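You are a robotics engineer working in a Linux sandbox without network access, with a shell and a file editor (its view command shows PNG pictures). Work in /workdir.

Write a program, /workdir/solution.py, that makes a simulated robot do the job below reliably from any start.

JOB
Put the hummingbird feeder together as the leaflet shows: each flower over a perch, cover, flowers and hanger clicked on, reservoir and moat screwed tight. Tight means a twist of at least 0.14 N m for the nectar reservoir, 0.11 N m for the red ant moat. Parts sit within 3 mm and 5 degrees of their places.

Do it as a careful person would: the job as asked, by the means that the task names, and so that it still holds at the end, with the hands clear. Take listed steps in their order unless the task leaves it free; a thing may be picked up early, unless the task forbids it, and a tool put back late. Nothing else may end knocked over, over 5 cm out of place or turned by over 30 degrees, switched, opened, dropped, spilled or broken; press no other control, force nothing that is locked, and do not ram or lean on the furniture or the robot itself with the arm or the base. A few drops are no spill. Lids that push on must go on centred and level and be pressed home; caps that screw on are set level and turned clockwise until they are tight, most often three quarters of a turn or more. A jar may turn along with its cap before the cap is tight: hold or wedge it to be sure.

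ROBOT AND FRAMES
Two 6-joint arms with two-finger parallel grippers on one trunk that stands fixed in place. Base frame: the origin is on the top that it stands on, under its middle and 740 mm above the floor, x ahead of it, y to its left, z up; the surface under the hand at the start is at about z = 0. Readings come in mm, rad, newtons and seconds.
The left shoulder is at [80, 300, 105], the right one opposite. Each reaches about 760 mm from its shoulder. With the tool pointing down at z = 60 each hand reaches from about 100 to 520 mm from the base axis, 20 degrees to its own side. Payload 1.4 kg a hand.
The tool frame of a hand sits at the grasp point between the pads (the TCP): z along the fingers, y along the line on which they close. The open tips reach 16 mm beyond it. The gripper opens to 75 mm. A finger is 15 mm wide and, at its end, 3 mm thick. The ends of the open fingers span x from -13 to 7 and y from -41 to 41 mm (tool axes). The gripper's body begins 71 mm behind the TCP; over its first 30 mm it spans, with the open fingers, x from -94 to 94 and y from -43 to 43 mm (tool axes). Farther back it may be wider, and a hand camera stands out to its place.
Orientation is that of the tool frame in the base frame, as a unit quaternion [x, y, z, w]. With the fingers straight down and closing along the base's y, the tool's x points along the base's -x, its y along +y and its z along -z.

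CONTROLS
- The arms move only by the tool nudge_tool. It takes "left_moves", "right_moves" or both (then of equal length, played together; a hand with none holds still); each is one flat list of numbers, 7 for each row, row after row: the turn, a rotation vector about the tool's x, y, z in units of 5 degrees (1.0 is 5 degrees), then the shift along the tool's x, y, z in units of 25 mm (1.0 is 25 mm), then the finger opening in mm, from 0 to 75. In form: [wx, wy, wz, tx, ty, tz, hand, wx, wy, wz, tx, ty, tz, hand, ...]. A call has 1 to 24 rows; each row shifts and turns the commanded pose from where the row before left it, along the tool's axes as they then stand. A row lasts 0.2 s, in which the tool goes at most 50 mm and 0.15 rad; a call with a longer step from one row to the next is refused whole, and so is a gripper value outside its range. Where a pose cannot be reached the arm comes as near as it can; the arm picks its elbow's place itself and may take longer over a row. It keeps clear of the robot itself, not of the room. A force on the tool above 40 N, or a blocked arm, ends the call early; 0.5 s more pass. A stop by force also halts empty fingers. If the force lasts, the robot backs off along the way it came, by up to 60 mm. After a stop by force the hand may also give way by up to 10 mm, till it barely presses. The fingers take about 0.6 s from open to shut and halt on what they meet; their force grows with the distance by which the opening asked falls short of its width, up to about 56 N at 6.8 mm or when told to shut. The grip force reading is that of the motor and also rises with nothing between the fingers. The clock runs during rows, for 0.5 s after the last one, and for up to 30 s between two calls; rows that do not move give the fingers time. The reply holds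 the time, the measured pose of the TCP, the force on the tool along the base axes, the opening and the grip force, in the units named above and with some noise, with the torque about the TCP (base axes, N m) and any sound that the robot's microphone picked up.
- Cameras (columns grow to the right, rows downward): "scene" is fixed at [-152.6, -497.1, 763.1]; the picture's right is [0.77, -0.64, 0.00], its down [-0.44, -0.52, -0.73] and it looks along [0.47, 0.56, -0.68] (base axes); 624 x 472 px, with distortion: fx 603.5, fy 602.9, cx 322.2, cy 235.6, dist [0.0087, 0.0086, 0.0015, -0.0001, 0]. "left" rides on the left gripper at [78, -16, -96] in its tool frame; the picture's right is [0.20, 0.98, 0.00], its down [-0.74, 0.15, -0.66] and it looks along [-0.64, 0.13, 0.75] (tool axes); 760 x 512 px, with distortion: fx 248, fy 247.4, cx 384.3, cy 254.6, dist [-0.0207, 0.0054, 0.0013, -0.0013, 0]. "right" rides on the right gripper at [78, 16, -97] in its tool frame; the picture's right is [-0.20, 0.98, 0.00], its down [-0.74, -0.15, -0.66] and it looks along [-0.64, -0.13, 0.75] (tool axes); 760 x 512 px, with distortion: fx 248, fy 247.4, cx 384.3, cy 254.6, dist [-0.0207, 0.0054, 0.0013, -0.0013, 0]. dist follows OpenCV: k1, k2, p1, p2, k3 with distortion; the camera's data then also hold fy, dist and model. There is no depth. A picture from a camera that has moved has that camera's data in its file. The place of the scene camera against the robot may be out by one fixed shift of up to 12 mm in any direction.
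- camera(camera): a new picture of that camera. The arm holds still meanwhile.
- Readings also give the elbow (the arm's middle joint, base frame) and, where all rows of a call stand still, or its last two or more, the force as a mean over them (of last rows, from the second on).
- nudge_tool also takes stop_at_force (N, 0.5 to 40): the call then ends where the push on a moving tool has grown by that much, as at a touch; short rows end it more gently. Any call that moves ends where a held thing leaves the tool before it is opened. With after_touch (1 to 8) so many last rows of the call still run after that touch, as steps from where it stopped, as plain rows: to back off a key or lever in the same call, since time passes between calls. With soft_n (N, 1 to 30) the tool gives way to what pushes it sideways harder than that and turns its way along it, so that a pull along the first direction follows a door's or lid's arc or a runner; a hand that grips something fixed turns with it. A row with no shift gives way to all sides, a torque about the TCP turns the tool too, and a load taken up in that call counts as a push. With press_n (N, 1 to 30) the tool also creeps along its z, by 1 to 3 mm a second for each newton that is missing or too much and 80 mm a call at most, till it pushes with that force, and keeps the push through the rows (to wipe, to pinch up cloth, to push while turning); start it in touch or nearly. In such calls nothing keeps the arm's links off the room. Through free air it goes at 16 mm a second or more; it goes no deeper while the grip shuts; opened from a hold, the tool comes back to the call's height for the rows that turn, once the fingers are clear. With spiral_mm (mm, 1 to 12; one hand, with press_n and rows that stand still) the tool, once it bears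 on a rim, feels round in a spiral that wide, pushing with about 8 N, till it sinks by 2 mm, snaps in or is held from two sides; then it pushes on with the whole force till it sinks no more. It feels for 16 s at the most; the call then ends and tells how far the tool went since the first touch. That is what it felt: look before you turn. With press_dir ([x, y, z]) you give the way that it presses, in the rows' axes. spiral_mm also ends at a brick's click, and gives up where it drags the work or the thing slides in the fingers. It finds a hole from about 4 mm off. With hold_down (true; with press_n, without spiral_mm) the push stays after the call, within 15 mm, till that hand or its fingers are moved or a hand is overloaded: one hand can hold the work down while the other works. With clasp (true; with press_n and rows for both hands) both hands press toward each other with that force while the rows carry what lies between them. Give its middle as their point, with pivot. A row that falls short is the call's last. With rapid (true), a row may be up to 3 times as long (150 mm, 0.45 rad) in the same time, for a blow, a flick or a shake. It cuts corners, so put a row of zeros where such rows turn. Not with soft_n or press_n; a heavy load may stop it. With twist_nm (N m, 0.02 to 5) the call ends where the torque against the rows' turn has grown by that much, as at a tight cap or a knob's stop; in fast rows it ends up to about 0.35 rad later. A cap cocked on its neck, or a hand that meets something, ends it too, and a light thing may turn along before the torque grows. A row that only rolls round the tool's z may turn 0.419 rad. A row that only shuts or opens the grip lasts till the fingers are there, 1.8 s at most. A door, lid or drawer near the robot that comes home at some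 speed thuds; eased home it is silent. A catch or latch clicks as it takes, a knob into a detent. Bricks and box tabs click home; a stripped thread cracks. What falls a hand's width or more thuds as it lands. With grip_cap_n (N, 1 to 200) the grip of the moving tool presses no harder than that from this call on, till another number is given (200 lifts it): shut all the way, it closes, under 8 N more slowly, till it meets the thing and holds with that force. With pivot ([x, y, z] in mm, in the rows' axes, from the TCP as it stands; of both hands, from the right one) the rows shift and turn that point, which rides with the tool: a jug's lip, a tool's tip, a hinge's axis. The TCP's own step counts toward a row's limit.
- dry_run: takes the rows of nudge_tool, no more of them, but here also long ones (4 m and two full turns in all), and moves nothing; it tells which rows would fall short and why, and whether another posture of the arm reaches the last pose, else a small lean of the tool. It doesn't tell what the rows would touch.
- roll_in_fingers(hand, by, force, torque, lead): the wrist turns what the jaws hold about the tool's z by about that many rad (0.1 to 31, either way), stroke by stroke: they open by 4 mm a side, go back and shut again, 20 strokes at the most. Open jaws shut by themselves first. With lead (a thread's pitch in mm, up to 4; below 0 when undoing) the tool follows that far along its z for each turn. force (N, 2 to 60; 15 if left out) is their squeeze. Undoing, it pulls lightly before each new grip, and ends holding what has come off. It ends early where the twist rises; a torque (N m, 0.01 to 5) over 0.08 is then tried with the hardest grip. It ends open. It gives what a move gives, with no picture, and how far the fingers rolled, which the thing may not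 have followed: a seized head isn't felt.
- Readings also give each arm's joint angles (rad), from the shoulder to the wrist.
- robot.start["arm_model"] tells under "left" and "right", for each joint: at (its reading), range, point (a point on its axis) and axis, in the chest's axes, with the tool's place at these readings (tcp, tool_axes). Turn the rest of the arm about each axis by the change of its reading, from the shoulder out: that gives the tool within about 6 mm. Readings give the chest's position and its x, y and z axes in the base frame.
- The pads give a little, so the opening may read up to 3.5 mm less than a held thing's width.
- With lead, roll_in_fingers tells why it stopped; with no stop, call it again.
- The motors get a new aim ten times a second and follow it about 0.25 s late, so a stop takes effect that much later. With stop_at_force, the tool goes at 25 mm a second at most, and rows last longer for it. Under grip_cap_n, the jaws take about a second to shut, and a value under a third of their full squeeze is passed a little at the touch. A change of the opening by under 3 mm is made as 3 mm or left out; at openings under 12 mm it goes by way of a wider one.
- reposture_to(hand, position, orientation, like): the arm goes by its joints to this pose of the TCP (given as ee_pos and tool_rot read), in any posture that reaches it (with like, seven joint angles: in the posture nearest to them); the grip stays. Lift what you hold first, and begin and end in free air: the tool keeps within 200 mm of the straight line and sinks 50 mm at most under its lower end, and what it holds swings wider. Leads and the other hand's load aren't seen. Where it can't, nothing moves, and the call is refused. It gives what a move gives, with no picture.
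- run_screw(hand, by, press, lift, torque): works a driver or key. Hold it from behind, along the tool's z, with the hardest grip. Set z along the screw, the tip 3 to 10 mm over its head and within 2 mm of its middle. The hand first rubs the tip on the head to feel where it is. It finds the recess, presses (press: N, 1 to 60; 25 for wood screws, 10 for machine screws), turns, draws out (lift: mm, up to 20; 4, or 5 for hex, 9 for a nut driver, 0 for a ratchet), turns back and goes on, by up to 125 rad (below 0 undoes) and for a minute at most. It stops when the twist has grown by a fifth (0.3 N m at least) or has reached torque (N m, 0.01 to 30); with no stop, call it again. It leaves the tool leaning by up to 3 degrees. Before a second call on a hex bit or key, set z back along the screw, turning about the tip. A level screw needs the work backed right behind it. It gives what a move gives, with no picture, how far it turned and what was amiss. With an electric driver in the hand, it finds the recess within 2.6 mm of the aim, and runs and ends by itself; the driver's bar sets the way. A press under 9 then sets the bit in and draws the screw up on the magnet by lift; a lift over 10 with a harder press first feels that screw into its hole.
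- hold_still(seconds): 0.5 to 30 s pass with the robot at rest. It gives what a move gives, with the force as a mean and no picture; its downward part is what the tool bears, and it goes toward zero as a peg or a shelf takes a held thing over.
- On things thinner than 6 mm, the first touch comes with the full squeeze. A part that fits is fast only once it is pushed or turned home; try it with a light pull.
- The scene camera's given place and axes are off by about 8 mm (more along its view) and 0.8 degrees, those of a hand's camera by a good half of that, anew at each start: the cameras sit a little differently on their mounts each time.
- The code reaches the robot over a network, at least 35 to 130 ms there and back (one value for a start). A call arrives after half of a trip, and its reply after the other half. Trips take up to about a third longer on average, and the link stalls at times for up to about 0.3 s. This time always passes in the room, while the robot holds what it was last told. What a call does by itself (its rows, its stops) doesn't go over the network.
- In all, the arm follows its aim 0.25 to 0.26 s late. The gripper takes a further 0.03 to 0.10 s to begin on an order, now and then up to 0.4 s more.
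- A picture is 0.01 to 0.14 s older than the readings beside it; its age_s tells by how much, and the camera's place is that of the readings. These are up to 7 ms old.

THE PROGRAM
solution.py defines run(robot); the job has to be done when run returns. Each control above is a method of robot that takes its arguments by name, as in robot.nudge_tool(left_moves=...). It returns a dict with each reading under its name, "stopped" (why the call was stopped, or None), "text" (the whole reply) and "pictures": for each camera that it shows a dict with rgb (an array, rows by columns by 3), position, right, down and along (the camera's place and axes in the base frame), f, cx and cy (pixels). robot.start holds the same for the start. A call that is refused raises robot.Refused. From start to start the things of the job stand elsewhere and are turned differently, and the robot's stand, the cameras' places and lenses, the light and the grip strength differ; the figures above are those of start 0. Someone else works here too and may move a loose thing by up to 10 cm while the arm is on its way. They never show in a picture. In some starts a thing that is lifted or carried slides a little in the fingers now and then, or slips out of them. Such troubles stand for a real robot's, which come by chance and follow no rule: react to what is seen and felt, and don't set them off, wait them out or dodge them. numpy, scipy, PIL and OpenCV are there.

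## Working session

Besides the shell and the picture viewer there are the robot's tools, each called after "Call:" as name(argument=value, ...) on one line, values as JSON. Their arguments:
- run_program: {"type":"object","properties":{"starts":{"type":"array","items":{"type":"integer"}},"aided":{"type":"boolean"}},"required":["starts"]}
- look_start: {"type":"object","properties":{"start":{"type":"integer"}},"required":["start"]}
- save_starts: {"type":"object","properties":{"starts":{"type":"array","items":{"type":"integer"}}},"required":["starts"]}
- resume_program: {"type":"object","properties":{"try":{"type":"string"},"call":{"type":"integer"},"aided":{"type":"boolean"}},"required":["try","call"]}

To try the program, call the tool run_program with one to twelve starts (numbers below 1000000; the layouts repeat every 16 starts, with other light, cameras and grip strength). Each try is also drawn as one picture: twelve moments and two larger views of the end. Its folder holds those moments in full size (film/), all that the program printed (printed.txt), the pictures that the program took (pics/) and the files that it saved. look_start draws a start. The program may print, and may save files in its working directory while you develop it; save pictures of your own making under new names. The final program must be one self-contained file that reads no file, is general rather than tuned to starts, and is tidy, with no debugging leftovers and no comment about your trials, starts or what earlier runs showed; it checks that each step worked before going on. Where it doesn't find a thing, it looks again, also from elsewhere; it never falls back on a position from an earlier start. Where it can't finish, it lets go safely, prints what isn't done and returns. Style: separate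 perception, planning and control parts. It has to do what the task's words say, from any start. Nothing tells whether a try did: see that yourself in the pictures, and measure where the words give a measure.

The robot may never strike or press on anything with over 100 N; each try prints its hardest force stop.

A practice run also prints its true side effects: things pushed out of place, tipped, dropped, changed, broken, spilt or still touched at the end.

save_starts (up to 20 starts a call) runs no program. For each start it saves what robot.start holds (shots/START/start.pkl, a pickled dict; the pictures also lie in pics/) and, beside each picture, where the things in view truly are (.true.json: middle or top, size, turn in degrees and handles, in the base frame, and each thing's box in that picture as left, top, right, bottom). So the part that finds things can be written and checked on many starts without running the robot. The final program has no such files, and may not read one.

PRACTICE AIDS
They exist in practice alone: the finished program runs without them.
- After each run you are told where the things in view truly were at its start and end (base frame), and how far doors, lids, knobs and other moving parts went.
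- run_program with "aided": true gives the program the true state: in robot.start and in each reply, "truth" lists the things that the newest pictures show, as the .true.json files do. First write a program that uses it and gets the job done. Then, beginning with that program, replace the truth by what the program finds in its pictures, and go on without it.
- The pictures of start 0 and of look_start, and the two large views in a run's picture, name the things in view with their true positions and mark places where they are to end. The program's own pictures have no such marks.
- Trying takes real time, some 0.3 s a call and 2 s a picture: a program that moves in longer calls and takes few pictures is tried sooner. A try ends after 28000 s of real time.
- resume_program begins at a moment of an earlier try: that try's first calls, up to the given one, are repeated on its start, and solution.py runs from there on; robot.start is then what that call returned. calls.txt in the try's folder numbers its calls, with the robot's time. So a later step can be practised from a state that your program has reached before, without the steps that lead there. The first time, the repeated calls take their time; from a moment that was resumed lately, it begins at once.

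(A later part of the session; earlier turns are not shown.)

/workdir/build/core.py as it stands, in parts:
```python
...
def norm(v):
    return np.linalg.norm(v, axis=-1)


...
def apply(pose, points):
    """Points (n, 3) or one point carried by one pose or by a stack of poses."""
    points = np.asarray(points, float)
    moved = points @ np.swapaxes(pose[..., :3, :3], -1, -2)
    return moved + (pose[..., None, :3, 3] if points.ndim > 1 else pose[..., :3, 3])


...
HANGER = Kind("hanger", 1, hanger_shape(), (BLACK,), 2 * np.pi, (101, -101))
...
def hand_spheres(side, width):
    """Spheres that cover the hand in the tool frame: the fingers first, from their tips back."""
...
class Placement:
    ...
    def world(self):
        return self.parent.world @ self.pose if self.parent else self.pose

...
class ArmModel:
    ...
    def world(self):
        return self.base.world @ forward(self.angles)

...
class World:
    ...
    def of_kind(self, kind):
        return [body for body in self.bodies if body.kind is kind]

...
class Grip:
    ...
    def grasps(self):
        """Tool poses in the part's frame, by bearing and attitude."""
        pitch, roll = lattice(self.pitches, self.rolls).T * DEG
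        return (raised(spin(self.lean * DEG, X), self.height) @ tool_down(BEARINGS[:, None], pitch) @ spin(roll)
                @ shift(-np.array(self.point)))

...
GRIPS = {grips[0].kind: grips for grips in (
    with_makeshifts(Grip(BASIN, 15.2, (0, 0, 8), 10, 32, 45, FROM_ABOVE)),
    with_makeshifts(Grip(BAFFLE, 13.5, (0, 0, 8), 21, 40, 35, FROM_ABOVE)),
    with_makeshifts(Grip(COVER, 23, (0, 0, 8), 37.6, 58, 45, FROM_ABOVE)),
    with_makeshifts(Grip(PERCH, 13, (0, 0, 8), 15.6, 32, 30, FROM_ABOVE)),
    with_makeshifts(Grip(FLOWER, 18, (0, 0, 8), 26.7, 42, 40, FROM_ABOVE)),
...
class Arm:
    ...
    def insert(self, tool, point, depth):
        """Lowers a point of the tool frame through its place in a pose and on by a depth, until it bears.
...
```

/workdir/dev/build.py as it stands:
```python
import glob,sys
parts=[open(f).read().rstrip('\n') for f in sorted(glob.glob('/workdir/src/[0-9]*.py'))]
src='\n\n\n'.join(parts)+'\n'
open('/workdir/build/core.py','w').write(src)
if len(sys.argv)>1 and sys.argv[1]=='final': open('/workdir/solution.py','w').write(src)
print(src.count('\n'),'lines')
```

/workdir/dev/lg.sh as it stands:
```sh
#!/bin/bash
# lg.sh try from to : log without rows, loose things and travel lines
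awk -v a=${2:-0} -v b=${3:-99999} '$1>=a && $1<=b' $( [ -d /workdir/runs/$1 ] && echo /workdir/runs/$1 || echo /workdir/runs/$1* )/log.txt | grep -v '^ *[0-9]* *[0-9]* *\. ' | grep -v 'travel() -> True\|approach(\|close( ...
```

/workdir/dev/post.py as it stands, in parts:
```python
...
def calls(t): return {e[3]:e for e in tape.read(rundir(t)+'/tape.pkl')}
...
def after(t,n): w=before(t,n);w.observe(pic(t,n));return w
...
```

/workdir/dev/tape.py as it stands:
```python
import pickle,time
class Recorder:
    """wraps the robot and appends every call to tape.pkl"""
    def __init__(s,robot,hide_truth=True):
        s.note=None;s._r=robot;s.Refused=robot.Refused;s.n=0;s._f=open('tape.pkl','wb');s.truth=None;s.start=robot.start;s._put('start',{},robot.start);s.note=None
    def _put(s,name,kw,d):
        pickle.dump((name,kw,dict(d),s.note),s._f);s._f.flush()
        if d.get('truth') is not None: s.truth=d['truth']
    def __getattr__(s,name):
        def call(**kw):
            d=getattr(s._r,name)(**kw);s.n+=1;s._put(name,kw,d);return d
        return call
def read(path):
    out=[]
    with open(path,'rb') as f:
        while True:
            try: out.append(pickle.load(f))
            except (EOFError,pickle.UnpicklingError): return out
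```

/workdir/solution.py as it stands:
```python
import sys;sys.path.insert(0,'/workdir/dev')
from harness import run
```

View /workdir/pics/a.png

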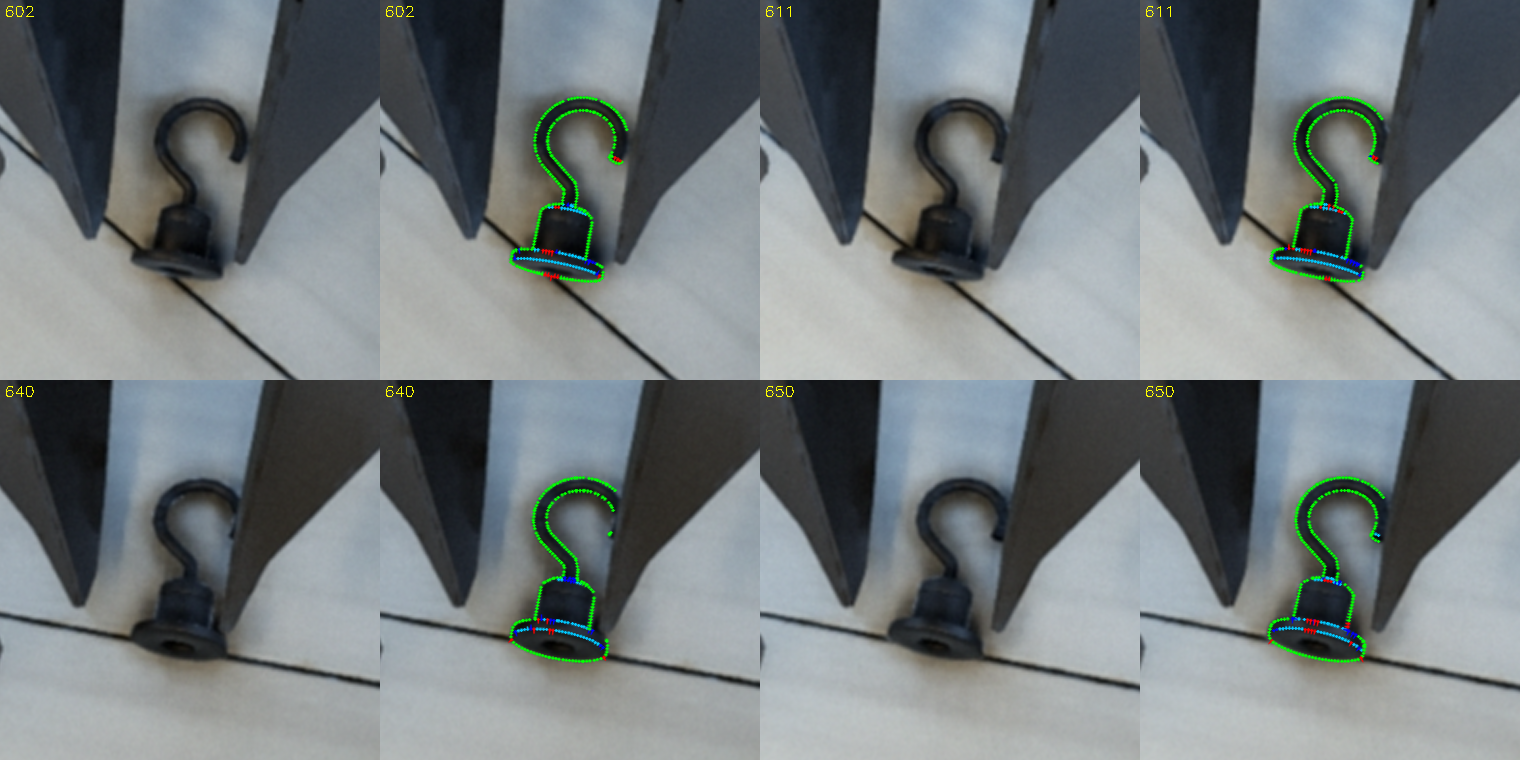

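```bash
cd /workdir && python3 dev/build.py >/dev/null; dev/pp <<'E'
np.set_printoptions(precision=1,suppress=True,linewidth=200)
def margins(g,side='left'):
    def gaps(opening):
        hand=hand_spheres(side,round(opening));p=apply(g.grasps.reshape(-1,4,4),hand[:,:3])
        return g.kind.shape.gaps(p,hand[:,3],6).min(1).reshape(g.grasps.shape[:2])
    return np.minimum(gaps(g.opening),gaps(g.width+7)),gaps(g.width)
for k,gs in GRIPS.items():
    for g in gs:
        m,c=margins(g)
        print(k.name,g.height,g.point,g.pitches,'\n    ',m[[0,6,12,18]].max(0) if k is not HANGER else m[[0,6,12,18]])
g=GRIPS[HANGER][0]
for h,p in ((13.5,(0,0,10)),(14,(0,0,10)),(13.5,(0,0,11)),(14,(0,0,11)),(14.5,(0,0,11))):
    print(h,p,margins(replace(g,height=h,point=p))[0][[0,6,12,18]].round(1).tolist())
E
```

```text
basin 15.2 (0, 0, 8) (-30, -20, -10, 0, 10, 20, 28, 36, 43, 49) 
     [1.3 2.4 2.3 2.4 2.4 2.1 1.9 1.7 1.7 1.8]
baffle 13.5 (0, 0, 8) (-30, -20, -10, 0, 10, 20, 28, 36, 43, 49) 
     [2.  2.  1.9 2.  2.  2.  2.  1.9 1.9 2. ]
cover 23 (0, 0, 8) (-30, -20, -10, 0, 10, 20, 28, 36, 43, 49) 
     [2.6 2.6 2.6 2.6 2.6 2.6 2.6 2.5 2.5 2.6]
perch 13 (0, 0, 8) (-30, -20, -10, 0, 10, 20, 28, 36, 43, 49) 
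     [2.6 2.6 2.6 2.6 2.5 2.6 2.6 2.5 2.5 2.6]
flower 18 (0, 0, 8) (-30, -20, -10, 0, 10, 20, 28, 36, 43, 49) 
     [2.5 2.5 2.5 2.5 2.5 2.5 2.5 2.5 2.5 2.5]
reservoir 92 (0, 0, 1) (50, 58, 66, 74, 82, 90, 105, 120, 135) 
     [2.6 2.5 2.6 2.6 2.6 2.6 2.7 2.7 2.7]
reservoir 92 (0, 0, 1) (-60, -75, -90, -105, -120) 
     [2.6 2.6 2.6 2.6 2.6]
reservoir 62 (0, 0, 5) (-90, 66, 90, 120) 
     [2.8 2.6 2.7 2.6]
reservoir 110 (0, 0, 5) (-90, 66, 90, 120) 
     [2.8 2.6 2.8 2.7]
reservoir 6.5 (1, 0, 11) (-115, -90, 90, 115, 140) 
     [ 2.6  2.8 -0.2  2.5  2.6]
moat 13 (0, 0, 7) (-30, -20, -10, 0, 10, 20, 28, 36, 43, 49) 
     [2.4 2.4 2.3 2.4 2.4 2.4 2.4 2.4 2.4 2.4]
hanger 12.5 (0, 0, 10) (60, 68, 76, 84, 92, 104) 
     [[1.6 1.7 2.  2.4 2.5 0.9]
 [0.2 1.7 2.  2.4 2.6 0.9]
 [1.6 1.7 2.  2.4 2.5 0.9]
 [0.2 1.7 2.2 2.4 2.6 0.9]]
hanger 13 (3, 0, 13) (-68, -92, -104, 104, 116) 
     [[ 0.3 -2.3 -2.2  2.3  2. ]
 [ 0.3 -2.3 -2.2  2.3  2. ]
 [ 0.3 -2.3 -2.2  2.3  2. ]
 [ 0.3 -2.3 -2.3  2.3  2. ]]
hanger 12.5 (-6, 0, 11) (-56, -68, -80) 
     [[2.6 2.7 2.3]
 [2.6 2.7 2.3]
 [2.6 2.7 2.2]
 [2.6 2.7 2.2]]
hanger 1.5 (-2, 0, 10) (-130, -115, -100, -85, 100, 115, 130, 140, 150) 
     [[2.7 2.6 2.6 2.6 2.7 2.6 2.6 2.6 2.7]
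 [2.7 2.6 2.6 2.7 2.7 2.6 2.6 2.6 2.6]
 [2.7 2.6 2.6 2.6 2.7 2.6 2.6 2.6 2.6]
 [2.7 2.6 2.6 2.6 2.7 2.7 2.6 2.6 2.6]]
hanger 31 (0, 0, 14.5) (90,) 
     [[2.4 2.4]
 [2.4 2.4]
 [2.4 2.4]
 [2.4 2.4]]
13.5 (0, 0, 10) [[2.4, 2.5, 2.6, 2.7, 2.8, 1.8], [-0.1, 2.5, 2.6, 2.7, 2.8, 1.8], [2.4, 2.5, 2.6, 2.7, 2.8, 1.8], [-0.1, 2.5, 2.6, 2.7, 2.8, 1.8]]
14 (0, 0, 10) [[2.4, 2.5, 2.6, 2.7, 2.7, 2.3], [-0.2, 2.5, 2.6, 2.7, 2.7, 2.3], [2.4, 2.5, 2.6, 2.7, 2.7, 2.3], [-0.2, 2.5, 2.6, 2.7, 2.7, 2.3]]
13.5 (0, 0, 11) [[2.3, 2.3, 2.4, 2.5, 2.6, 1.9], [0.6, 2.3, 2.5, 2.5, 2.6, 1.9], [2.3, 2.3, 2.4, 2.5, 2.6, 1.9], [0.6, 2.3, 2.4, 2.5, 2.6, 2.0]]
14 (0, 0, 11) [[2.3, 2.4, 2.5, 2.6, 2.6, 2.3], [0.6, 2.4, 2.5, 2.6, 2.6, 2.3], [2.3, 2.4, 2.5, 2.6, 2.6, 2.3], [0.6, 2.4, 2.5, 2.6, 2.6, 2.4]]
14.5 (0, 0, 11) [[2.3, 2.4, 2.5, 2.5, 2.6, 2.6], [0.6, 2.4, 2.5, 2.5, 2.6, 2.6], [2.3, 2.4, 2.5, 2.5, 2.6, 2.6], [0.6, 2.4, 2.5, 2.5, 2.6, 2.6]]
```

```bash
cd /workdir && dev/pp <<'E'
t='056_start52'
c=calls(t);last=None
for n in sorted(c):
    tr=c[n][2].get('truth')
    if tr:
        s=sorted(tuple(x['centre'])+(x['tilt'],) for x in tr if 'flower' in x['name'] and x['centre'][2]>30 and x['centre'][2]<46)
        if s!=last and c[n][0]=='camera': print(n,s)
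        last=s
E
grep -n "HEARD\|examine(flower\|insert(7" runs/056_start52/log.txt | cut -c1-130
```

```text
182: 117    267     . l 7r F[ 3.4 -4.  22.8] Tz-0.01 w36.4 z43.5 HEARD snap
411: 258    550  insert(7.50) -> 4.27 0.0s
417: 262    568     . r 7r F[1.3 2.4 5.3] Tz-0.03 w26.3 z58.4 HEARD snap
424: 266    574 examine(flower flower@[296. -39.  41.]) -> True 0.0s
461: 289    625  insert(7.50) -> -0.74 0.0s
465: 292    631     . l 7r F[-0.4  1.8  5.9] Tz0.00 w26.3 z57.1 HEARD snap
472: 296    636 examine(flower flower@[297.  31.  41.]) -> True 0.0s
504: 315    675  insert(7.50) -> 0.63 0.0s
508: 318    681     . r 7r F[-1.   0.4  6.6] Tz-0.01 w26.3 z62.3 HEARD snap
515: 322    686 examine(flower flower@[228.  31.  41.]) -> True 0.0s
541: 338    710  insert(7.50) -> 5.27 0.0s
549: 344    737     . r 7r F[-0.5  0.9 10.8] Tz0.02 w26.0 z62.9 HEARD snap
556: 348    742 examine(flower flower@[227. -37.  41.]) -> True 0.0s
760: 494   1070  insert(7.50) -> -1.21 0.0s
950: 641   1412     . r 7r F[-0.4  1.1 15.9] Tz0.00 w16.8 z225.6 HEARD snap
```

```bash
cd /workdir && dev/pp <<'E'
t='056_start52'
c=calls(t);last=None
for n in sorted(c):
    tr=c[n][2].get('truth')
    if tr and c[n][0]=='camera' and n>250:
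        s=sorted(tuple(x['centre'])+(x['tilt'],) for x in tr if 'flower' in x['name'] and x['centre'][2]>30 and x['centre'][2]<46)
        s+=[(x['name'][:8],x['centre'],x['tilt']) for x in tr if 'cover' in x['name']]
        if s!=last: print(n,s)
        last=s
E
bash dev/lg.sh 056_start52 335 350;  awk '$1>=330&&$1<=348' runs/056_start52/log.txt | cut -c1-150
```

```text
252 [('feeder c', [268.0, -1.0, 34.0], 0)]
266 [(303.0, -36.0, 42.0, 1), ('feeder c', [268.0, -1.0, 34.0], 0)]
277 [(137.0, -88.0, 42.0, 0), (303.0, -36.0, 42.0, 1), ('feeder c', [268.0, -1.0, 34.0], 0)]
281 [(303.0, -36.0, 42.0, 1), ('feeder c', [268.0, -1.0, 34.0], 0)]
296 [(303.0, -36.0, 42.0, 1), (303.0, 33.0, 41.0, 2), ('feeder c', [268.0, -1.0, 34.0], 0)]
305 [(303.0, -36.0, 42.0, 1), (303.0, 33.0, 41.0, 2), (339.0, -161.0, 42.0, 1), ('feeder c', [268.0, -1.0, 34.0], 0)]
307 [(303.0, -36.0, 42.0, 1), (303.0, 33.0, 41.0, 2), ('feeder c', [268.0, -1.0, 34.0], 0)]
322 [(234.0, 34.0, 42.0, 0), (303.0, -36.0, 42.0, 1), (303.0, 33.0, 42.0, 1), ('feeder c', [268.0, -1.0, 34.0], 0)]
329 [(234.0, 34.0, 42.0, 0), (303.0, -36.0, 42.0, 1), (303.0, 33.0, 42.0, 1), (477.0, -53.0, 44.0, 1), ('feeder c', [268.0, -1.0, 34.0], 0)]
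331 [(234.0, 34.0, 42.0, 0), (303.0, -36.0, 42.0, 1), (303.0, 33.0, 42.0, 1), ('feeder c', [268.0, -1.0, 34.0], 0)]
348 [(234.0, -35.0, 42.0, 5), (234.0, 34.0, 42.0, 0), (303.0, -36.0, 42.0, 1), (303.0, 33.0, 42.0, 1), ('feeder c', [268.0, -1.0, 34.0], 0)]
376 [(234.0, -36.0, 42.0, 4), (234.0, 34.0, 42.0, 0), (303.0, -36.0, 42.0, 1), (303.0, 33.0, 42.0, 1), ('feeder c', [269.0, -1.0, 34.0], 0)]
414 [(235.0, -35.0, 42.0, 4), (235.0, 34.0, 42.0, 0), (304.0, -36.0, 42.0, 1), (304.0, 34.0, 42.0, 1), ('feeder c', [269.0, -1.0, 34.0], 0)]
427 [(235.0, -35.0, 42.0, 3), (235.0, 34.0, 42.0, 0), (304.0, -36.0, 42.0, 1), (304.0, 34.0, 42.0, 1), ('feeder c', [270.0, -1.0, 34.0], 0)]
439 [(234.0, -36.0, 42.0, 3), (235.0, 34.0, 42.0, 0), (303.0, -36.0, 42.0, 1), (304.0, 33.0, 42.0, 1), ('feeder c', [269.0, -1.0, 34.0], 0)]
450 [(234.0, -36.0, 42.0, 3), (234.0, 34.0, 42.0, 0), (303.0, -36.0, 42.0, 1), (304.0, 33.0, 42.0, 1), ('feeder c', [269.0, -1.0, 34.0], 0)]
461 [(234.0, -36.0, 42.0, 2), (234.0, 34.0, 42.0, 0), (303.0, -36.0, 42.0, 1), (304.0, 33.0, 42.0, 1), ('feeder c', [269.0, -1.0, 34.0], 0)]
472 [(218.0, 8.0, 42.0, 2), (260.0, -48.0, 43.0, 1), (274.0, 49.0, 42.0, 0), (315.0, -6.0, 42.0, 1), ('feeder c', [267.0, 1.0, 34.0], 0)]
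498 [(219.0, 7.0, 42.0, 2), (260.0, -48.0, 43.0, 1), (274.0, 49.0, 42.0, 0), (315.0, -7.0, 42.0, 1), ('feeder c', [267.0, 0.0, 34.0], 0)]
511 [(216.0, 9.0, 42.0, 2), (256.0, -47.0, 43.0, 1), (273.0, 49.0, 42.0, 0), (313.0, -7.0, 42.0, 1), ('feeder c', [265.0, 1.0, 34.0], 0)]
522 [(215.0, 10.0, 42.0, 2), (253.0, -48.0, 43.0, 0), (272.0, 49.0, 42.0, 0), (311.0, -9.0, 42.0, 1), ('feeder c', [262.0, 0.0, 34.0], 0)]
533 [(212.0, 11.0, 42.0, 2), (248.0, -48.0, 43.0, 0), (271.0, 47.0, 42.0, 0), (307.0, -12.0, 42.0, 1), ('feeder c', [260.0, -1.0, 34.0], 0)]
544 [(212.0, 11.0, 42.0, 1), (248.0, -48.0, 43.0, 0), (271.0, 47.0, 42.0, 0), (307.0, -12.0, 42.0, 1), ('feeder c', [260.0, -1.0, 34.0], 0)]
555 [(210.0, 13.0, 42.0, 1), (244.0, -47.0, 43.0, 0), (270.0, 48.0, 42.0, 0), (305.0, -12.0, 42.0, 1), ('feeder c', [257.0, 0.0, 34.0], 0)]
567 [(206.0, 14.0, 42.0, 1), (236.0, -48.0, 43.0, 0), (269.0, 44.0, 42.0, 0), (299.0, -18.0, 42.0, 1), ('feeder c', [252.0, -2.0, 34.0], 0)]
578 [(204.0, 16.0, 42.0, 1), (232.0, -47.0, 43.0, 0), (267.0, 45.0, 42.0, 0), (295.0, -19.0, 42.0, 1), ('feeder c', [250.0, -1.0, 34.0], 0)]
590 [(200.0, 19.0, 42.0, 1), (223.0, -46.0, 43.0, 0), (265.0, 43.0, 42.0, 0), (289.0, -23.0, 42.0, 1), ('feeder c', [244.0, -2.0, 34.0], 0)]
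601 [(189.0, -11.0, 43.0, 0), (220.0, 51.0, 42.0, 1), (251.0, -42.0, 42.0, 1), (282.0, 20.0, 42.0, 0), ('feeder c', [235.0, 5.0, 34.0], 0)]
338 insert(7.50) -> 5.27 
340 seek() -> 
340 press(flower flower@[227 -38 45])
348 LOOK right floF~[-0.4 -0.1 0.1] 
348 == CK a flower
348 examine(flower flower@[227 -37 41]) -> True 
348 == CK a flower
348 == CK a reservoir
348 pick() -> [left tilt28 at[245 -191 30] c1.1 b[] gNone] 
 330    701     . r 13r F[1.2 2.4 0. ] Tz-0.03 w26.3 z88.0
 330    701  travel() -> True 0.4s
 331    701  LOOK right 0.7s lea moa8 floF floF floF dry8 res6 floH[-1.1 -0.  0.9] perF perF covF basF[-6. -2.5 0.1] han7 perF
 332    703    . r 4r F[ 1.   2.8 -0.1] Tz-0.03 w26.3 z81.0
 333    703  LOOK right 0.6s lea moa8 floF floF floF dry8 res6 floH[-1.6 -0.1 0.4] perF perF covF basF[-6. -2.5 0.1] han7 perF
 334    705     . r 3r F[-0.8 -2.4 -1.5] Tz-0.03 w26.3 z80.5
 335    706     . r 3r F[-0.8  0.7  0.7] Tz-0.02 w26.3 z76.5
 336    707     . r 3r F[-1.  -2.2 -0.8] Tz0.00 w26.3 z75.2
 337    709     . r 4r F[-2.  -2.   2.8] Tz-0.04 w26.3 z72.6
 338    710     . r 4r F[-0.8  0.  10.6] Tz0.00 w26.0 z71.8
 338    710  insert(7.50) -> 5.27 0.0s
 339    711     . r 4r F[-1.8 -2.1 -1.9] Tz0.02 w26.0 z75.8
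 340    729     . r 2r F[-1.8 -1.9  9. ] Tz0.04 w26.0 z66.8
 340    729  seek() ->  0.0s
 340    729  press(flower flower@[227. -38.  45.])
 341    731     . r 7r F[-3.  -2.8  5. ] Tz-0.04 w26.0 z66.8
 342    733     . r 7r F[-1.6 -1.2 10.6] Tz-0.01 w26.0 z66.2
 343    735     . r 7r F[-0.1  0.3 12.6] Tz0.03 w26.0 z66.1
 344    737     . r 7r F[-0.5  0.9 10.8] Tz0.02 w26.0 z62.9 HEARD snap
 345    739    . r 4r F[-1.3  0.5  5.1] Tz-0.02 w26.0 z64.1
 345    739  let_go(42)
 346    740     . r 3r F[0.2 1.4 0.6] Tz-0.01 w42.0 z64.8
 347    742     . r 8r F[1.1 1.2 0.6] Tz-0.01 w42.0 z111.0
 348    742   LOOK right 0.6s lea moa8 floF floF floF dry8 res6 floF~[-0.4 -0.1 0.1] perF perF covF basF[-6.2 -2.4 0.1] han7 perF
 348    742 == CK a flower
 348    742 examine(flower flower@[227. -37.  41.]) -> True 0.0s
 348    742 == CK a flower
 348    742 == CK a reservoir
 348    742 pick() -> [left tilt28 at[ 245. -191.   30.] c1.1 b[] gNone] 0.1s
 348    742 take(reservoir@[ 229. -201.   29.] [left tilt28 at[ 245. -191.   30.] c1.1 b[] gNone])
 348    742  approach(reservoir@[ 229. -201.   29.] [left tilt28 at[ 245. -191.   30.] c1.1 b[] gNone])
```

```bash
cd /workdir && cat > dev/final.py <<'E'
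"""last known true state of the assembled feeder for aided tries"""
import sys;sys.path.insert(0,'/workdir/dev')
from post import *
for d in sorted(sum([glob.glob(f'/workdir/runs/{a}*') for a in sys.argv[1:]],[])):
    if not os.path.exists(d+'/tape.pkl'): continue
    t=os.path.basename(d);c=calls(t);trs=[c[n][2].get('truth') for n in sorted(c) if c[n][0]=='camera' and c[n][2].get('truth')]
    if not trs: continue
    out={}
    for tr in trs[-14:]:
        g={}
        for x in tr: g.setdefault(x['name'],[]).append(x)
        ref=(g.get('feeder basin') or g.get('feeder cover') or [None])[0]
        if not ref: continue
        for name,xs in g.items():
            if 'leaf' in name or 'block' in name: continue
            if len(xs)>=len(out.get(name,[])):
                out[name]=[(round(float(norm(np.array(x['centre'][:2])-ref['centre'][:2]))),int(x['centre'][2]),int(x['tilt']))+((int((x['yaw']-ref['yaw']+45*('perch' in name)+45)%90-45),) if 'perch' in name or 'cover' in name else ()) for x in xs]
    print(t,' '.join(f"{k.split()[-2 if 'flower' in k else -1][:3]}:"+'|'.join(','.join(map(str,v)) for v in vs) for k,vs in sorted(out.items())))
E
python3 dev/final.py 052 054 056
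```

```text
052_start18 bas:0,13,0 cov:0,34,0,0 per:97,14,3,0|98,14,3,0|98,14,3,0|98,14,3,0 han:1,229,0 res:0,107,0 moa:0,189,0 rin:1,13,0 flo:48,41,0|49,41,0|50,41,0|49,41,0
052_start20 bas:0,13,0 cov:0,34,0,-3 per:97,14,3,0|98,14,3,0|98,14,3,0|98,14,3,0 han:0,229,0 res:0,107,0 moa:0,189,0 rin:1,13,0 flo:48,42,0|49,41,0|50,42,0|49,41,0
052_start21 bas:0,13,0 cov:0,34,0,0 per:98,14,3,0|98,14,3,0|98,14,3,0|98,14,3,1 han:0,229,0 res:0,107,0 moa:0,189,0 rin:1,13,0 flo:49,41,0|48,41,0|49,41,0|48,41,0
052_start23 bas:0,13,0 cov:0,34,0,0 per:98,14,3,0|98,14,3,0|98,14,3,0|98,14,3,0 han:0,229,0 res:0,107,0 moa:0,189,0 rin:0,13,0 flo:49,42,0|50,41,0|49,42,1|48,41,0
052_start26 bas:0,13,0 cov:0,34,0,-1 per:98,14,3,0|98,14,3,0|98,14,3,0|98,14,3,0 han:1,229,0 res:0,107,0 moa:0,189,0 rin:0,13,0 flo:49,42,0|50,41,0|49,41,0|49,41,0
052_start30 bas:0,13,0 cov:0,35,0,-1 per:97,14,3,0|99,14,3,0|97,14,3,0|98,14,3,0 han:0,230,0 res:0,108,0 moa:0,191,0 rin:1,13,0 flo:49,42,0|49,42,0|49,42,0|49,42,0
054_start32 bas:0,13,0 cov:0,34,0,1 per:98,14,3,0|98,14,3,0|97,14,3,0|97,14,3,0 han:0,229,0 res:0,107,0 moa:0,189,0 rin:0,13,0 flo:50,41,0|49,41,1|49,41,0|49,41,0
054_start33 bas:0,13,0 cov:0,34,0,0 per:97,14,3,0|97,14,3,0|98,14,3,0|98,14,3,0 han:0,229,0 res:0,107,0 moa:0,189,0 rin:1,13,0 flo:48,41,0|49,41,0|49,41,0|48,41,0
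054_start35 bas:0,13,0 cov:0,34,0,0 per:98,14,3,0|98,14,3,0|98,14,3,0|98,14,3,0 han:0,229,0 res:0,107,0 moa:0,189,0 rin:1,13,0 flo:49,41,0|49,41,0|50,41,0|49,42,1
054_start38 bas:0,13,0 cov:0,34,0,0 per:99,14,3,0|98,14,3,0|98,14,3,0|97,14,3,0 han:0,229,0 res:0,107,0 moa:0,189,0 rin:1,13,0 flo:48,41,0|50,41,0|49,42,0|49,41,0
054_start40 bas:0,13,0 cov:0,34,0,0 per:98,14,3,0|98,14,3,0|98,14,3,0|97,14,3,0 han:0,229,0 res:0,107,0 moa:0,189,0 rin:0,13,0 flo:49,42,0|49,41,0|48,41,0|49,41,0
054_start41 bas:0,13,0 cov:0,34,0,0 per:97,14,3,0|97,14,3,0|98,14,3,0|98,14,3,0 han:570,8,101 res:0,107,0 moa:0,189,0 rin:0,13,0 flo:49,41,0|49,41,0|50,41,0|48,42,0
054_start43 bas:0,13,0 cov:0,34,0,-1 per:98,14,3,0|98,14,3,0|98,14,3,0|97,14,3,0 han:0,229,0 res:0,107,0 moa:0,189,0 rin:1,13,0 flo:49,41,0|49,41,0|50,41,0|49,41,0
054_start44 bas:0,13,0 cov:0,34,0,0 per:98,14,3,0|98,14,3,0|98,14,3,0|98,14,3,0 han:0,229,0 res:0,107,0 moa:0,189,0 rin:1,13,0 flo:49,41,0|50,41,0|49,41,0|49,42,0
054_start45 bas:0,13,0 cov:0,34,0,1 per:98,14,3,0|97,14,3,0|97,14,3,0|98,14,3,0 han:0,229,0 res:0,107,0 moa:0,189,0 rin:1,13,0 flo:49,41,0|49,41,0|49,41,0|49,41,1
054_start47 bas:0,13,0 cov:0,34,0,-5 per:98,14,3,0|98,14,3,0|97,14,3,0|98,14,3,0 han:0,229,0 res:0,107,0 moa:0,189,0 rin:0,13,0 flo:49,41,0|50,41,0|49,41,0|48,42,0
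056_start48 bas:0,13,0 cov:0,34,0,1 per:98,14,3,0|98,14,3,0|98,14,3,0|98,14,3,0 han:0,229,0 res:0,107,0 moa:0,189,0 rin:0,13,0 flo:49,41,0|49,41,0|48,41,0|49,41,0
056_start49 bas:0,13,0 cov:0,34,0,0 per:98,14,3,0|98,14,3,0|97,14,3,0|97,14,3,0 han:0,229,0 res:0,107,0 moa:0,189,0 rin:1,13,0 flo:49,41,0|50,41,1|49,41,0|49,41,0
056_start51 bas:0,13,0 cov:0,34,0,0 per:97,14,3,0|98,14,3,0|97,14,3,0|98,14,3,0 han:0,229,0 res:0,107,0 moa:0,189,0 rin:0,13,0 flo:50,42,0|49,41,1|49,41,0|49,41,0
056_start52 bas:0,13,0 cov:0,34,0,0 per:98,14,3,0|97,14,3,0|97,14,3,0|98,14,3,0 han:1,229,0 res:0,107,0 moa:0,189,0 rin:1,13,0 flo:49,43,0|48,42,1|50,42,1|49,42,0
056_start53 bas:0,13,0 cov:0,34,0,0 per:97,14,3,0|98,14,3,0|97,14,3,0|98,14,3,0 han:0,229,0 res:0,107,0 moa:0,189,0 rin:0,13,0 flo:49,41,0|49,41,0|49,41,0|49,41,0
056_start55 bas:0,13,0 cov:0,34,0,0 per:98,14,3,0|98,14,3,0|98,14,3,0|98,14,3,0 han:0,229,0 res:0,107,0 moa:0,189,0 rin:1,13,0 flo:49,41,0|49,41,0|49,41,0|48,41,0
056_start56 bas:0,13,0 cov:0,34,0,0 per:98,14,3,0|98,14,3,0|98,14,3,0|98,14,3,0 han:0,229,0 res:0,107,0 moa:0,189,0 rin:0,13,0 flo:48,41,0|48,41,1|49,41,0|49,42,0
056_start58 bas:0,13,0 cov:0,34,0,0 per:98,14,3,0|98,14,3,0|98,14,3,0|97,14,3,0 han:0,229,0 res:0,107,0 moa:0,189,0 rin:1,13,0 flo:50,41,0|49,41,0|48,41,0|50,41,0
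056_start59 bas:0,13,0 cov:0,34,0,0 per:98,14,3,-2|98,14,3,0|98,14,3,0|98,14,3,0 han:199,8,101 res:414,29,90 moa:515,20,0 rin:1,13,0 flo:49,41,0|49,41,0|510,12,73|49,41,2
056_start60 bas:0,13,0 cov:0,34,0,-1 per:98,14,3,0|97,14,3,0|98,14,3,0|98,14,3,0 han:0,229,0 res:0,107,0 moa:0,189,0 rin:0,13,0 flo:49,41,0|49,41,0|49,41,0|48,41,0
056_start62 bas:0,13,0 cov:0,34,0,0 per:98,14,3,0|98,14,3,0|98,14,3,0|98,14,3,0 han:0,229,0 res:0,107,0 moa:0,189,0 rin:0,13,0 flo:49,41,0|49,41,0|49,41,0|49,41,0
056_start63 bas:0,13,0 cov:0,34,0,0 per:98,14,3,0|97,14,3,0|98,14,3,0|98,14,3,0 han:0,229,0 res:0,107,0 moa:0,189,0 rin:1,13,0 flo:49,41,0|49,41,0|49,42,0|48,42,0
```

```bash
cd /workdir && cat runs/056_start56/printed.txt | head; bash dev/lg.sh 056_start56 105 275 | cut -c1-150
```

```text
[33] the reservoir slipped out of the fingers. [147] the baffle wouldn't go onto its seat. [215] the baffle wouldn't go onto its seat. [417] the perch wouldn't go onto its seat. [531] the perch wouldn't go onto its seat. [1040] The feeder is put together. 
calls 1043 pics 244 clock 2235 real 2644 cpu 261
106 LOOK left bafH[0.2 -0.1 0.7]
108 LOOK left bafH[-0.1 -0.7 0.9]
112 insert(15.50) -> 15.32 
114 seek() -> 
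116 LOOK left bafH[-0.5 -0.1 0.8]
118 LOOK right bafH[0.1 -0 0.5] 
120 LOOK left bafH[0.3 0.1 1.5]
121 LOOK right bafH[0.1 -0.1 1.2] 
123 LOOK left bafH[0.1 -0.3 1 ]
124 LOOK right bafH[0.1 -0.4 0.9] 
126 LOOK left bafH[-0.7 -0.8 1.2]
127 LOOK right bafH[-0.6 -0.8 1.2] 
131 insert(15.50) -> 15.66 
133 seek() -> 
135 LOOK left bafH[0.3 -0.6 1.4]
137 LOOK right per-?11 bafH[-1.2 -0.5 -0.2] 
139 LOOK left per-?11 bafH[-0.5 -0.1 1.5]
140 LOOK right per-?11 bafH[-0.6 -0.3 0.2] 
144 insert(15.50) -> 14.96 
146 seek() -> 
147 SETBACK the baffle wouldn't go onto its seat
147 PRINT Trying again: the baffle wouldn't go onto its seat.
147 == CK a baffle
147 stow(baffle@[299 -12 43])
147 set_down(baffle@[299 -12 43] [left tilt1 at[289 198 19] c0.0 b[] g1])
151 LOOK left per-?12 bafH[-1.9 -0.1 1.1] 
158 LOOK left per-?12 
158 pick() -> [left tilt0 at[291 198 22] c0.5 b[] gNone] 
160 LOOK left per-?12 
165 LOOK left per-?12 bafH[-2 -0.5 0.3] 
165 put_on(baffle baffle@[295 198 42] [left tilt0 at[301 -10 25] c0.7 b[] g0])
170 LOOK left per-?12 bafH[-0.2 0.1 -0 ]
172 LOOK left per-?12 bafH[-0.4 0.1 0.2]
174 LOOK left per-?12 bafH[-0.8 -0.7 0.9]
176 LOOK left per-?12 bafH[-0.1 -0.1 0.9]
180 insert(15.50) -> 15.13 
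182 seek() -> 
184 LOOK left per-?12 bafH[-0.2 -0.5 0.3]
186 LOOK right bafH[-0.6 0.2 0.2] 
188 LOOK left bafH[-0 -0.9 1.3]
189 LOOK right bafH[0.1 -0.9 1.2] 
191 LOOK left bafH[-0.7 -0.2 1 ] 
192 LOOK right bafH[0.3 -0.2 0.1] 
194 LOOK left bafH[0.2 -0.7 0.7] 
195 LOOK right bafH[0.2 -0.6 0.8] 
199 insert(15.50) -> 15.68 
201 seek() -> 
203 LOOK left bafH[-0.5 -0.5 1.4]
205 LOOK right bafH[-1.6 0.5 0.1] 
207 LOOK left bafH[-0.4 -0.2 0.6]
208 LOOK right bafH[-0.4 -0.3 0.5] 
212 insert(15.50) -> 15.41 
214 seek() -> 
215 SETBACK the baffle wouldn't go onto its seat
215 PRINT Trying again: the baffle wouldn't go onto its seat.
215 == CK a baffle
215 stow(baffle@[300 -12 43])
215 set_down(baffle@[300 -12 43] [left tilt3 at[230 180 19] c0.0 b[] g0])
218 LOOK left bafH[-1.8 0.3 1.1]
225 LOOK left 
225 pick() -> [left tilt0 at[230 184 22] c0.5 b[] gNone] 
228 LOOK left 
234 LOOK left bafH[-2 -0.7 0.7] 
234 put_on(baffle baffle@[230 181 40] [left tilt1 at[300 -12 25] c0.6 b[] g0])
239 LOOK left bafH[-0.2 -0.2 -0.2] 
241 LOOK left bafH[-0.6 -0.7 0.9] 
243 LOOK left bafH[-0.5 -0.2 0.8] 
245 LOOK left bafH[-0.8 -0.4 -0.2] 
249 insert(15.50) -> 15.07 
251 seek() -> 
253 LOOK left bafH[-0.8 -0.3 -0.1] 
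255 LOOK right bafH[-1.6 -0.7 0.2] 
257 LOOK left bafH[-0.5 -0.2 0.3] 
258 LOOK right bafH[-0.5 -0.2 0.4] 
262 insert(15.50) -> 15.10 
264 seek() -> 
266 LOOK left bafH[-0.5 -0.1 0.8] 
268 LOOK right bafH[-1.3 -0.7 0.1] per-?10
270 LOOK left bafH[-0.7 -0.6 0.7] per-?10
271 LOOK right bafH[-0.7 -0.6 0.8] per-?11
275 insert(15.50) -> 14.84 
```

```bash
cd /workdir && bash dev/lg.sh 056_start56 275 300 | cut -c1-150;  awk '$1>=100&&$1<=147' runs/056_start56/log.txt | grep -v LOOK| cut -c1-150; dev/pp <<'E'
t='056_start56'
c=calls(t)
for n in list(range(104,148))+list(range(168,216))+list(range(236,290)):
    tr=c[n][2].get('truth')
    if tr and c[n][0]=='camera':
        g={x['name']:x for x in tr}
        b=[v for k,v in g.items() if 'ring' in k];a=g.get('feeder basin')
        if a and b:
            w=after(t,n);B=w.of_kind(BAFFLE)[0];d=(B.world-w.feeder.world)[:3,3]
            print(n,c[n][1]['camera'],a['centre'],a['tilt'],np.array(b[0]['centre'])-a['centre'],b[0]['tilt'],'model',d.round(1),np.degrees(np.arccos(B.world[2,2])).round(1))
E
```

```text
275 insert(15.50) -> 14.84 
277 seek() -> 
277 press(baffle baffle@[295 -14 13])
282 LOOK left bafF~[0.3 -0 0.4] per-?10
282 == CK a baffle
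282 examine(baffle baffle@[304 -9 13]) -> True 
282 == CK a baffle
282 == CK a cover
282 pick() -> [left tilt10 at[113 634 31] c0.0 b[] gNone] 
286 LOOK left per-?10
292 LOOK left covH[-5.3 0.6 -0.1] per-?10
292 put_on(cover cover@[117 635 48] [left tilt9 at[303 -9 50] c0.0 b[] g0])
295 LOOK left covH[-0.4 -1.1 -0.7] per?10
297 LOOK right covH[0.3 -0.6 -0.2] per-?10
299 LOOK left covH[-0.2 -0.8 -0.8] per?9 
300 LOOK right covH[0 -0.7 -0.8] per-?9
 100    238     . l 22r F[ 1.7 -0.5 -0.4] Tz0.04 w20.8 z71.8
 101    244     . l 22r F[-1.1  2.8 -0.6] Tz-0.02 w20.8 z58.9
 101    244  travel() -> True 0.3s
 103    246    . l 5r F[ 1.6 -3.1 -0.2] Tz-0.02 w20.8 z47.5
 105    247    . l 3r F[ 1.1 -0.5 -1.1] Tz0.01 w20.8 z48.5
 107    249    . l 4r F[ 1.2 -1.9 -0.5] Tz0.02 w20.8 z50.5
 109    251     . l 4r F[ 0.9 -2.1  1. ] Tz0.01 w20.8 z47.5
 110    252     . l 3r F[-0.3  1.6 -0.2] Tz0.02 w20.8 z48.2
 111    254     . l 3r F[0.1 0.4 0.4] Tz0.04 w20.8 z44.4
 112    255     . l 4r F[-1.8  0.8  4.4] Tz-0.02 w20.8 z42.4
 112    255  insert(15.50) -> 15.32 0.0s
 113    256     . l 4r F[ 1.5 -1.6 -0.1] Tz0.01 w20.8 z43.8
 114    274     . l 2r F[-3.4  0.7  4.4] Tz-0.01 w20.8 z42.3
 114    274  seek() ->  0.0s
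 115    275    . l 5r F[ 1.5 -2.8 -0.5] Tz-0.04 w20.8 z58.5
 116    275  look_at_part(baffle@[310.  -9.  45.])
 117    282      . r 23r F[-2.9 -0.7 -0.6] Tz0.00 w31.8 z135.9
 117    282   travel() -> True 1.5s
 119    285    . l 5r F[ 2.3 -3.2  0.3] Tz-0.03 w20.8 z49.7
 122    288    . l 3r F[-1.8  2.2 -0.6] Tz-0.05 w20.8 z51.9
 125    291    . l 4r F[0.  0.4 0.7] Tz-0.03 w20.8 z48.8
 128    293     . l 4r F[-0.8  1.7 -0.3] Tz-0.02 w20.8 z44.7
 129    295     . l 3r F[ 1.6 -2.2  0.2] Tz0.03 w20.8 z44.1
 130    296     . l 3r F[-1.1  1.6  0. ] Tz0.06 w20.8 z44.4
 131    297     . l 4r F[-1.5  2.4  4.4] Tz0.01 w20.8 z42.1
 131    297  insert(15.50) -> 15.66 0.0s
 132    298     . l 4r F[-0.6  1.8 -1.5] Tz0.00 w20.8 z45.2
 133    316     . l 2r F[-2.9  3.6  6.5] Tz-0.03 w20.8 z42.1
 133    316  seek() ->  0.0s
 134    318    . l 5r F[ 0.  -0.8 -1. ] Tz0.05 w20.8 z56.7
 135    318  look_at_part(baffle@[310. -12.  43.])
 136    321      . r 10r F[-4.1 -2.6 -0.2] Tz0.01 w31.8 z121.1
 136    321   travel() -> True 0.0s
 138    324    . l 5r F[ 1.5 -2.   0.5] Tz-0.04 w20.8 z49.1
 141    328     . l 3r F[-2.3  2.4 -0.7] Tz-0.01 w20.8 z47.4
 142    329     . l 3r F[-1.6  2.4 -0.7] Tz0.00 w20.8 z47.1
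 143    330     . l 3r F[ 0.5 -2.4  1.9] Tz-0.02 w20.8 z43.1
 144    331     . l 4r F[-2.6  3.8  4.4] Tz-0.06 w20.8 z42.2
 144    331  insert(15.50) -> 14.96 0.0s
 145    333     . l 4r F[ 1.5 -2.3  0.3] Tz-0.01 w20.8 z44.1
 146    350     . l 2r F[-1.4  2.9  5. ] Tz0.01 w20.8 z42.2
 146    350  seek() ->  0.0s
 147    352    . l 6r F[-1.7  1.5 -0.8] Tz0.02 w20.8 z56.9
 147    352  SETBACK the baffle wouldn't go onto its seat
 147    352 PRINT Trying again: the baffle wouldn't go onto its seat.
 147    352 == CK a baffle
 147    352 stow(baffle@[299. -12.  43.])
 147    352  place() -> [left tilt1 at[289. 198.  19.] c0.0 b[] g1] 0.0s
 147    352  set_down(baffle@[299. -12.  43.] [left tilt1 at[289. 198.  19.] c0.0 b[] g1])
104 left [304.0, -9.0, 13.0] 0 [ 3.  2. 20.] 1 model [ 2.9  1.8 25. ] 0.7
106 left [304.0, -9.0, 13.0] 0 [ 5.  3. 21.] 1 model [ 5.2  2.7 25.8] 0.9
108 left [304.0, -9.0, 13.0] 0 [ 7.  2. 23.] 2 model [ 7.   1.2 28. ] 1.3
116 left [304.0, -9.0, 13.0] 0 [10.  2. 31.] 1 model [ 9.6  1.9 35.9] 0.9
118 right [304.0, -9.0, 13.0] 0 [ 9.  2. 31.] 2 model [ 9.3  2.1 35.6] 1.3
120 left [304.0, -9.0, 13.0] 0 [ 2.  3. 22.] 2 model [ 2.4  3.  27.6] 0.9
121 right [304.0, -9.0, 13.0] 0 [ 2.  3. 22.] 2 model [ 2.3  2.9 27.3] 1.0
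123 left [304.0, -9.0, 13.0] 0 [ 4. -1. 25.] 2 model [ 4.2 -1.6 30.1] 1.6
124 right [304.0, -9.0, 13.0] 0 [ 4. -1. 25.] 2 model [ 4.2 -1.6 30. ] 1.4
126 left [304.0, -9.0, 13.0] 0 [ 6.  4. 22.] 2 model [ 5.4  3.1 27.3] 1.0
127 right [304.0, -9.0, 13.0] 0 [ 6.  4. 22.] 2 model [ 5.5  3.1 27.4] 1.0
135 left [304.0, -9.0, 13.0] 0 [ 8. -1. 29.] 2 model [ 8.4 -1.7 34.5] 1.3
137 right [304.0, -9.0, 13.0] 0 [ 9. -1. 30.] 2 model [ 7.9 -1.6 33.9] 0.9
139 left [304.0, -9.0, 13.0] 0 [ 3. -1. 21.] 2 model [ 2.6 -1.4 26.6] 2.1
140 right [304.0, -9.0, 13.0] 0 [ 3. -1. 22.] 2 model [ 2.5 -1.5 26.3] 1.3
170 left [304.0, -9.0, 13.0] 0 [ 3.  2. 33.] 0 model [ 2.8  2.  37.1] 0.6
172 left [304.0, -9.0, 13.0] 0 [ 2.  5. 22.] 0 model [ 1.5  5.  26.3] 0.7
174 left [304.0, -9.0, 13.0] 0 [ 4.  4. 21.] 1 model [ 3.3  3.2 26. ] 0.9
176 left [304.0, -9.0, 13.0] 0 [ 5.  2. 23.] 1 model [ 5.   1.7 28. ] 1.5
184 left [304.0, -9.0, 13.0] 0 [ 7. -1. 29.] 3 model [ 6.9 -1.7 33.4] 1.3
186 right [304.0, -9.0, 13.0] 0 [ 7. -1. 29.] 3 model [ 6.3 -1.1 33.3] 1.9
188 left [304.0, -9.0, 13.0] 0 [ 2. -1. 21.] 2 model [ 1.9 -2.3 26.4] 2.9
189 right [304.0, -9.0, 13.0] 0 [ 2. -1. 21.] 2 model [ 2.1 -2.3 26.3] 2.9
191 left [304.0, -9.0, 13.0] 0 [ 6.  2. 24.] 1 model [ 5.4  1.6 29.1] 1.2
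192 right [304.0, -9.0, 13.0] 0 [ 5.  2. 25.] 1 model [ 5.4  1.7 29.2] 1.2
194 left [304.0, -9.0, 13.0] 0 [ 4.  4. 22.] 1 model [ 4.3  3.2 26.8] 0.8
195 right [304.0, -9.0, 13.0] 0 [ 4.  4. 22.] 1 model [ 4.3  3.2 26.9] 0.8
203 left [304.0, -9.0, 13.0] 0 [ 4. -2. 27.] 1 model [ 3.4 -2.6 32.5] 1.4
205 right [304.0, -9.0, 13.0] 0 [ 4. -3. 28.] 1 model [ 2.5 -2.6 32.2] 0.8
207 left [304.0, -9.0, 13.0] 0 [ 1.  1. 22.] 1 model [ 0.5  0.6 26.7] 1.4
208 right [304.0, -9.0, 13.0] 0 [ 1.  1. 22.] 1 model [ 0.5  0.6 26.6] 0.9
239 left [304.0, -9.0, 13.0] 0 [ 5.  3. 33.] 0 model [ 4.7  2.8 36.9] 0.4
241 left [304.0, -9.0, 13.0] 0 [ 5.  4. 20.] 1 model [ 4.4  3.2 25. ] 0.6
243 left [304.0, -9.0, 13.0] 0 [ 5.  3. 22.] 1 model [ 4.6  2.6 26.9] 1.2
245 left [304.0, -9.0, 13.0] 0 [ 7.  1. 24.] 2 model [ 6.3  0.4 27.9] 1.5
253 left [304.0, -9.0, 13.0] 0 [ 5. -2. 29.] 1 model [ 4.1 -2.5 33. ] 1.5
255 right [304.0, -9.0, 13.0] 0 [ 5. -3. 30.] 1 model [ 3.5 -3.8 34.3] 0.8
257 left [304.0, -9.0, 13.0] 0 [ 2.  1. 22.] 1 model [ 1.3  0.5 26.4] 2.1
258 right [304.0, -9.0, 13.0] 0 [ 2.  1. 22.] 1 model [ 1.4  0.6 26.5] 1.5
266 left [304.0, -9.0, 13.0] 0 [ 3. -2. 30.] 5 model [ 1.8 -2.6 35. ] 6.1
268 right [304.0, -9.0, 13.0] 0 [ 3. -2. 31.] 5 model [ 1.2 -3.1 35.3] 4.4
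270 left [304.0, -9.0, 13.0] 0 [ 2.  2. 21.] 2 model [ 1.2  1.1 25.8] 2.4
271 right [304.0, -9.0, 13.0] 0 [ 2.  2. 21.] 2 model [ 1.3  1.1 25.9] 1.9
282 left [308.0, -6.0, 13.0] 0 [0. 0. 0.] 0 model [ 0.2 -0.1  4.5] 0.8
286 left [308.0, -6.0, 13.0] 0 [0. 0. 0.] 0 model [0.  0.  4.3] 0.1
```

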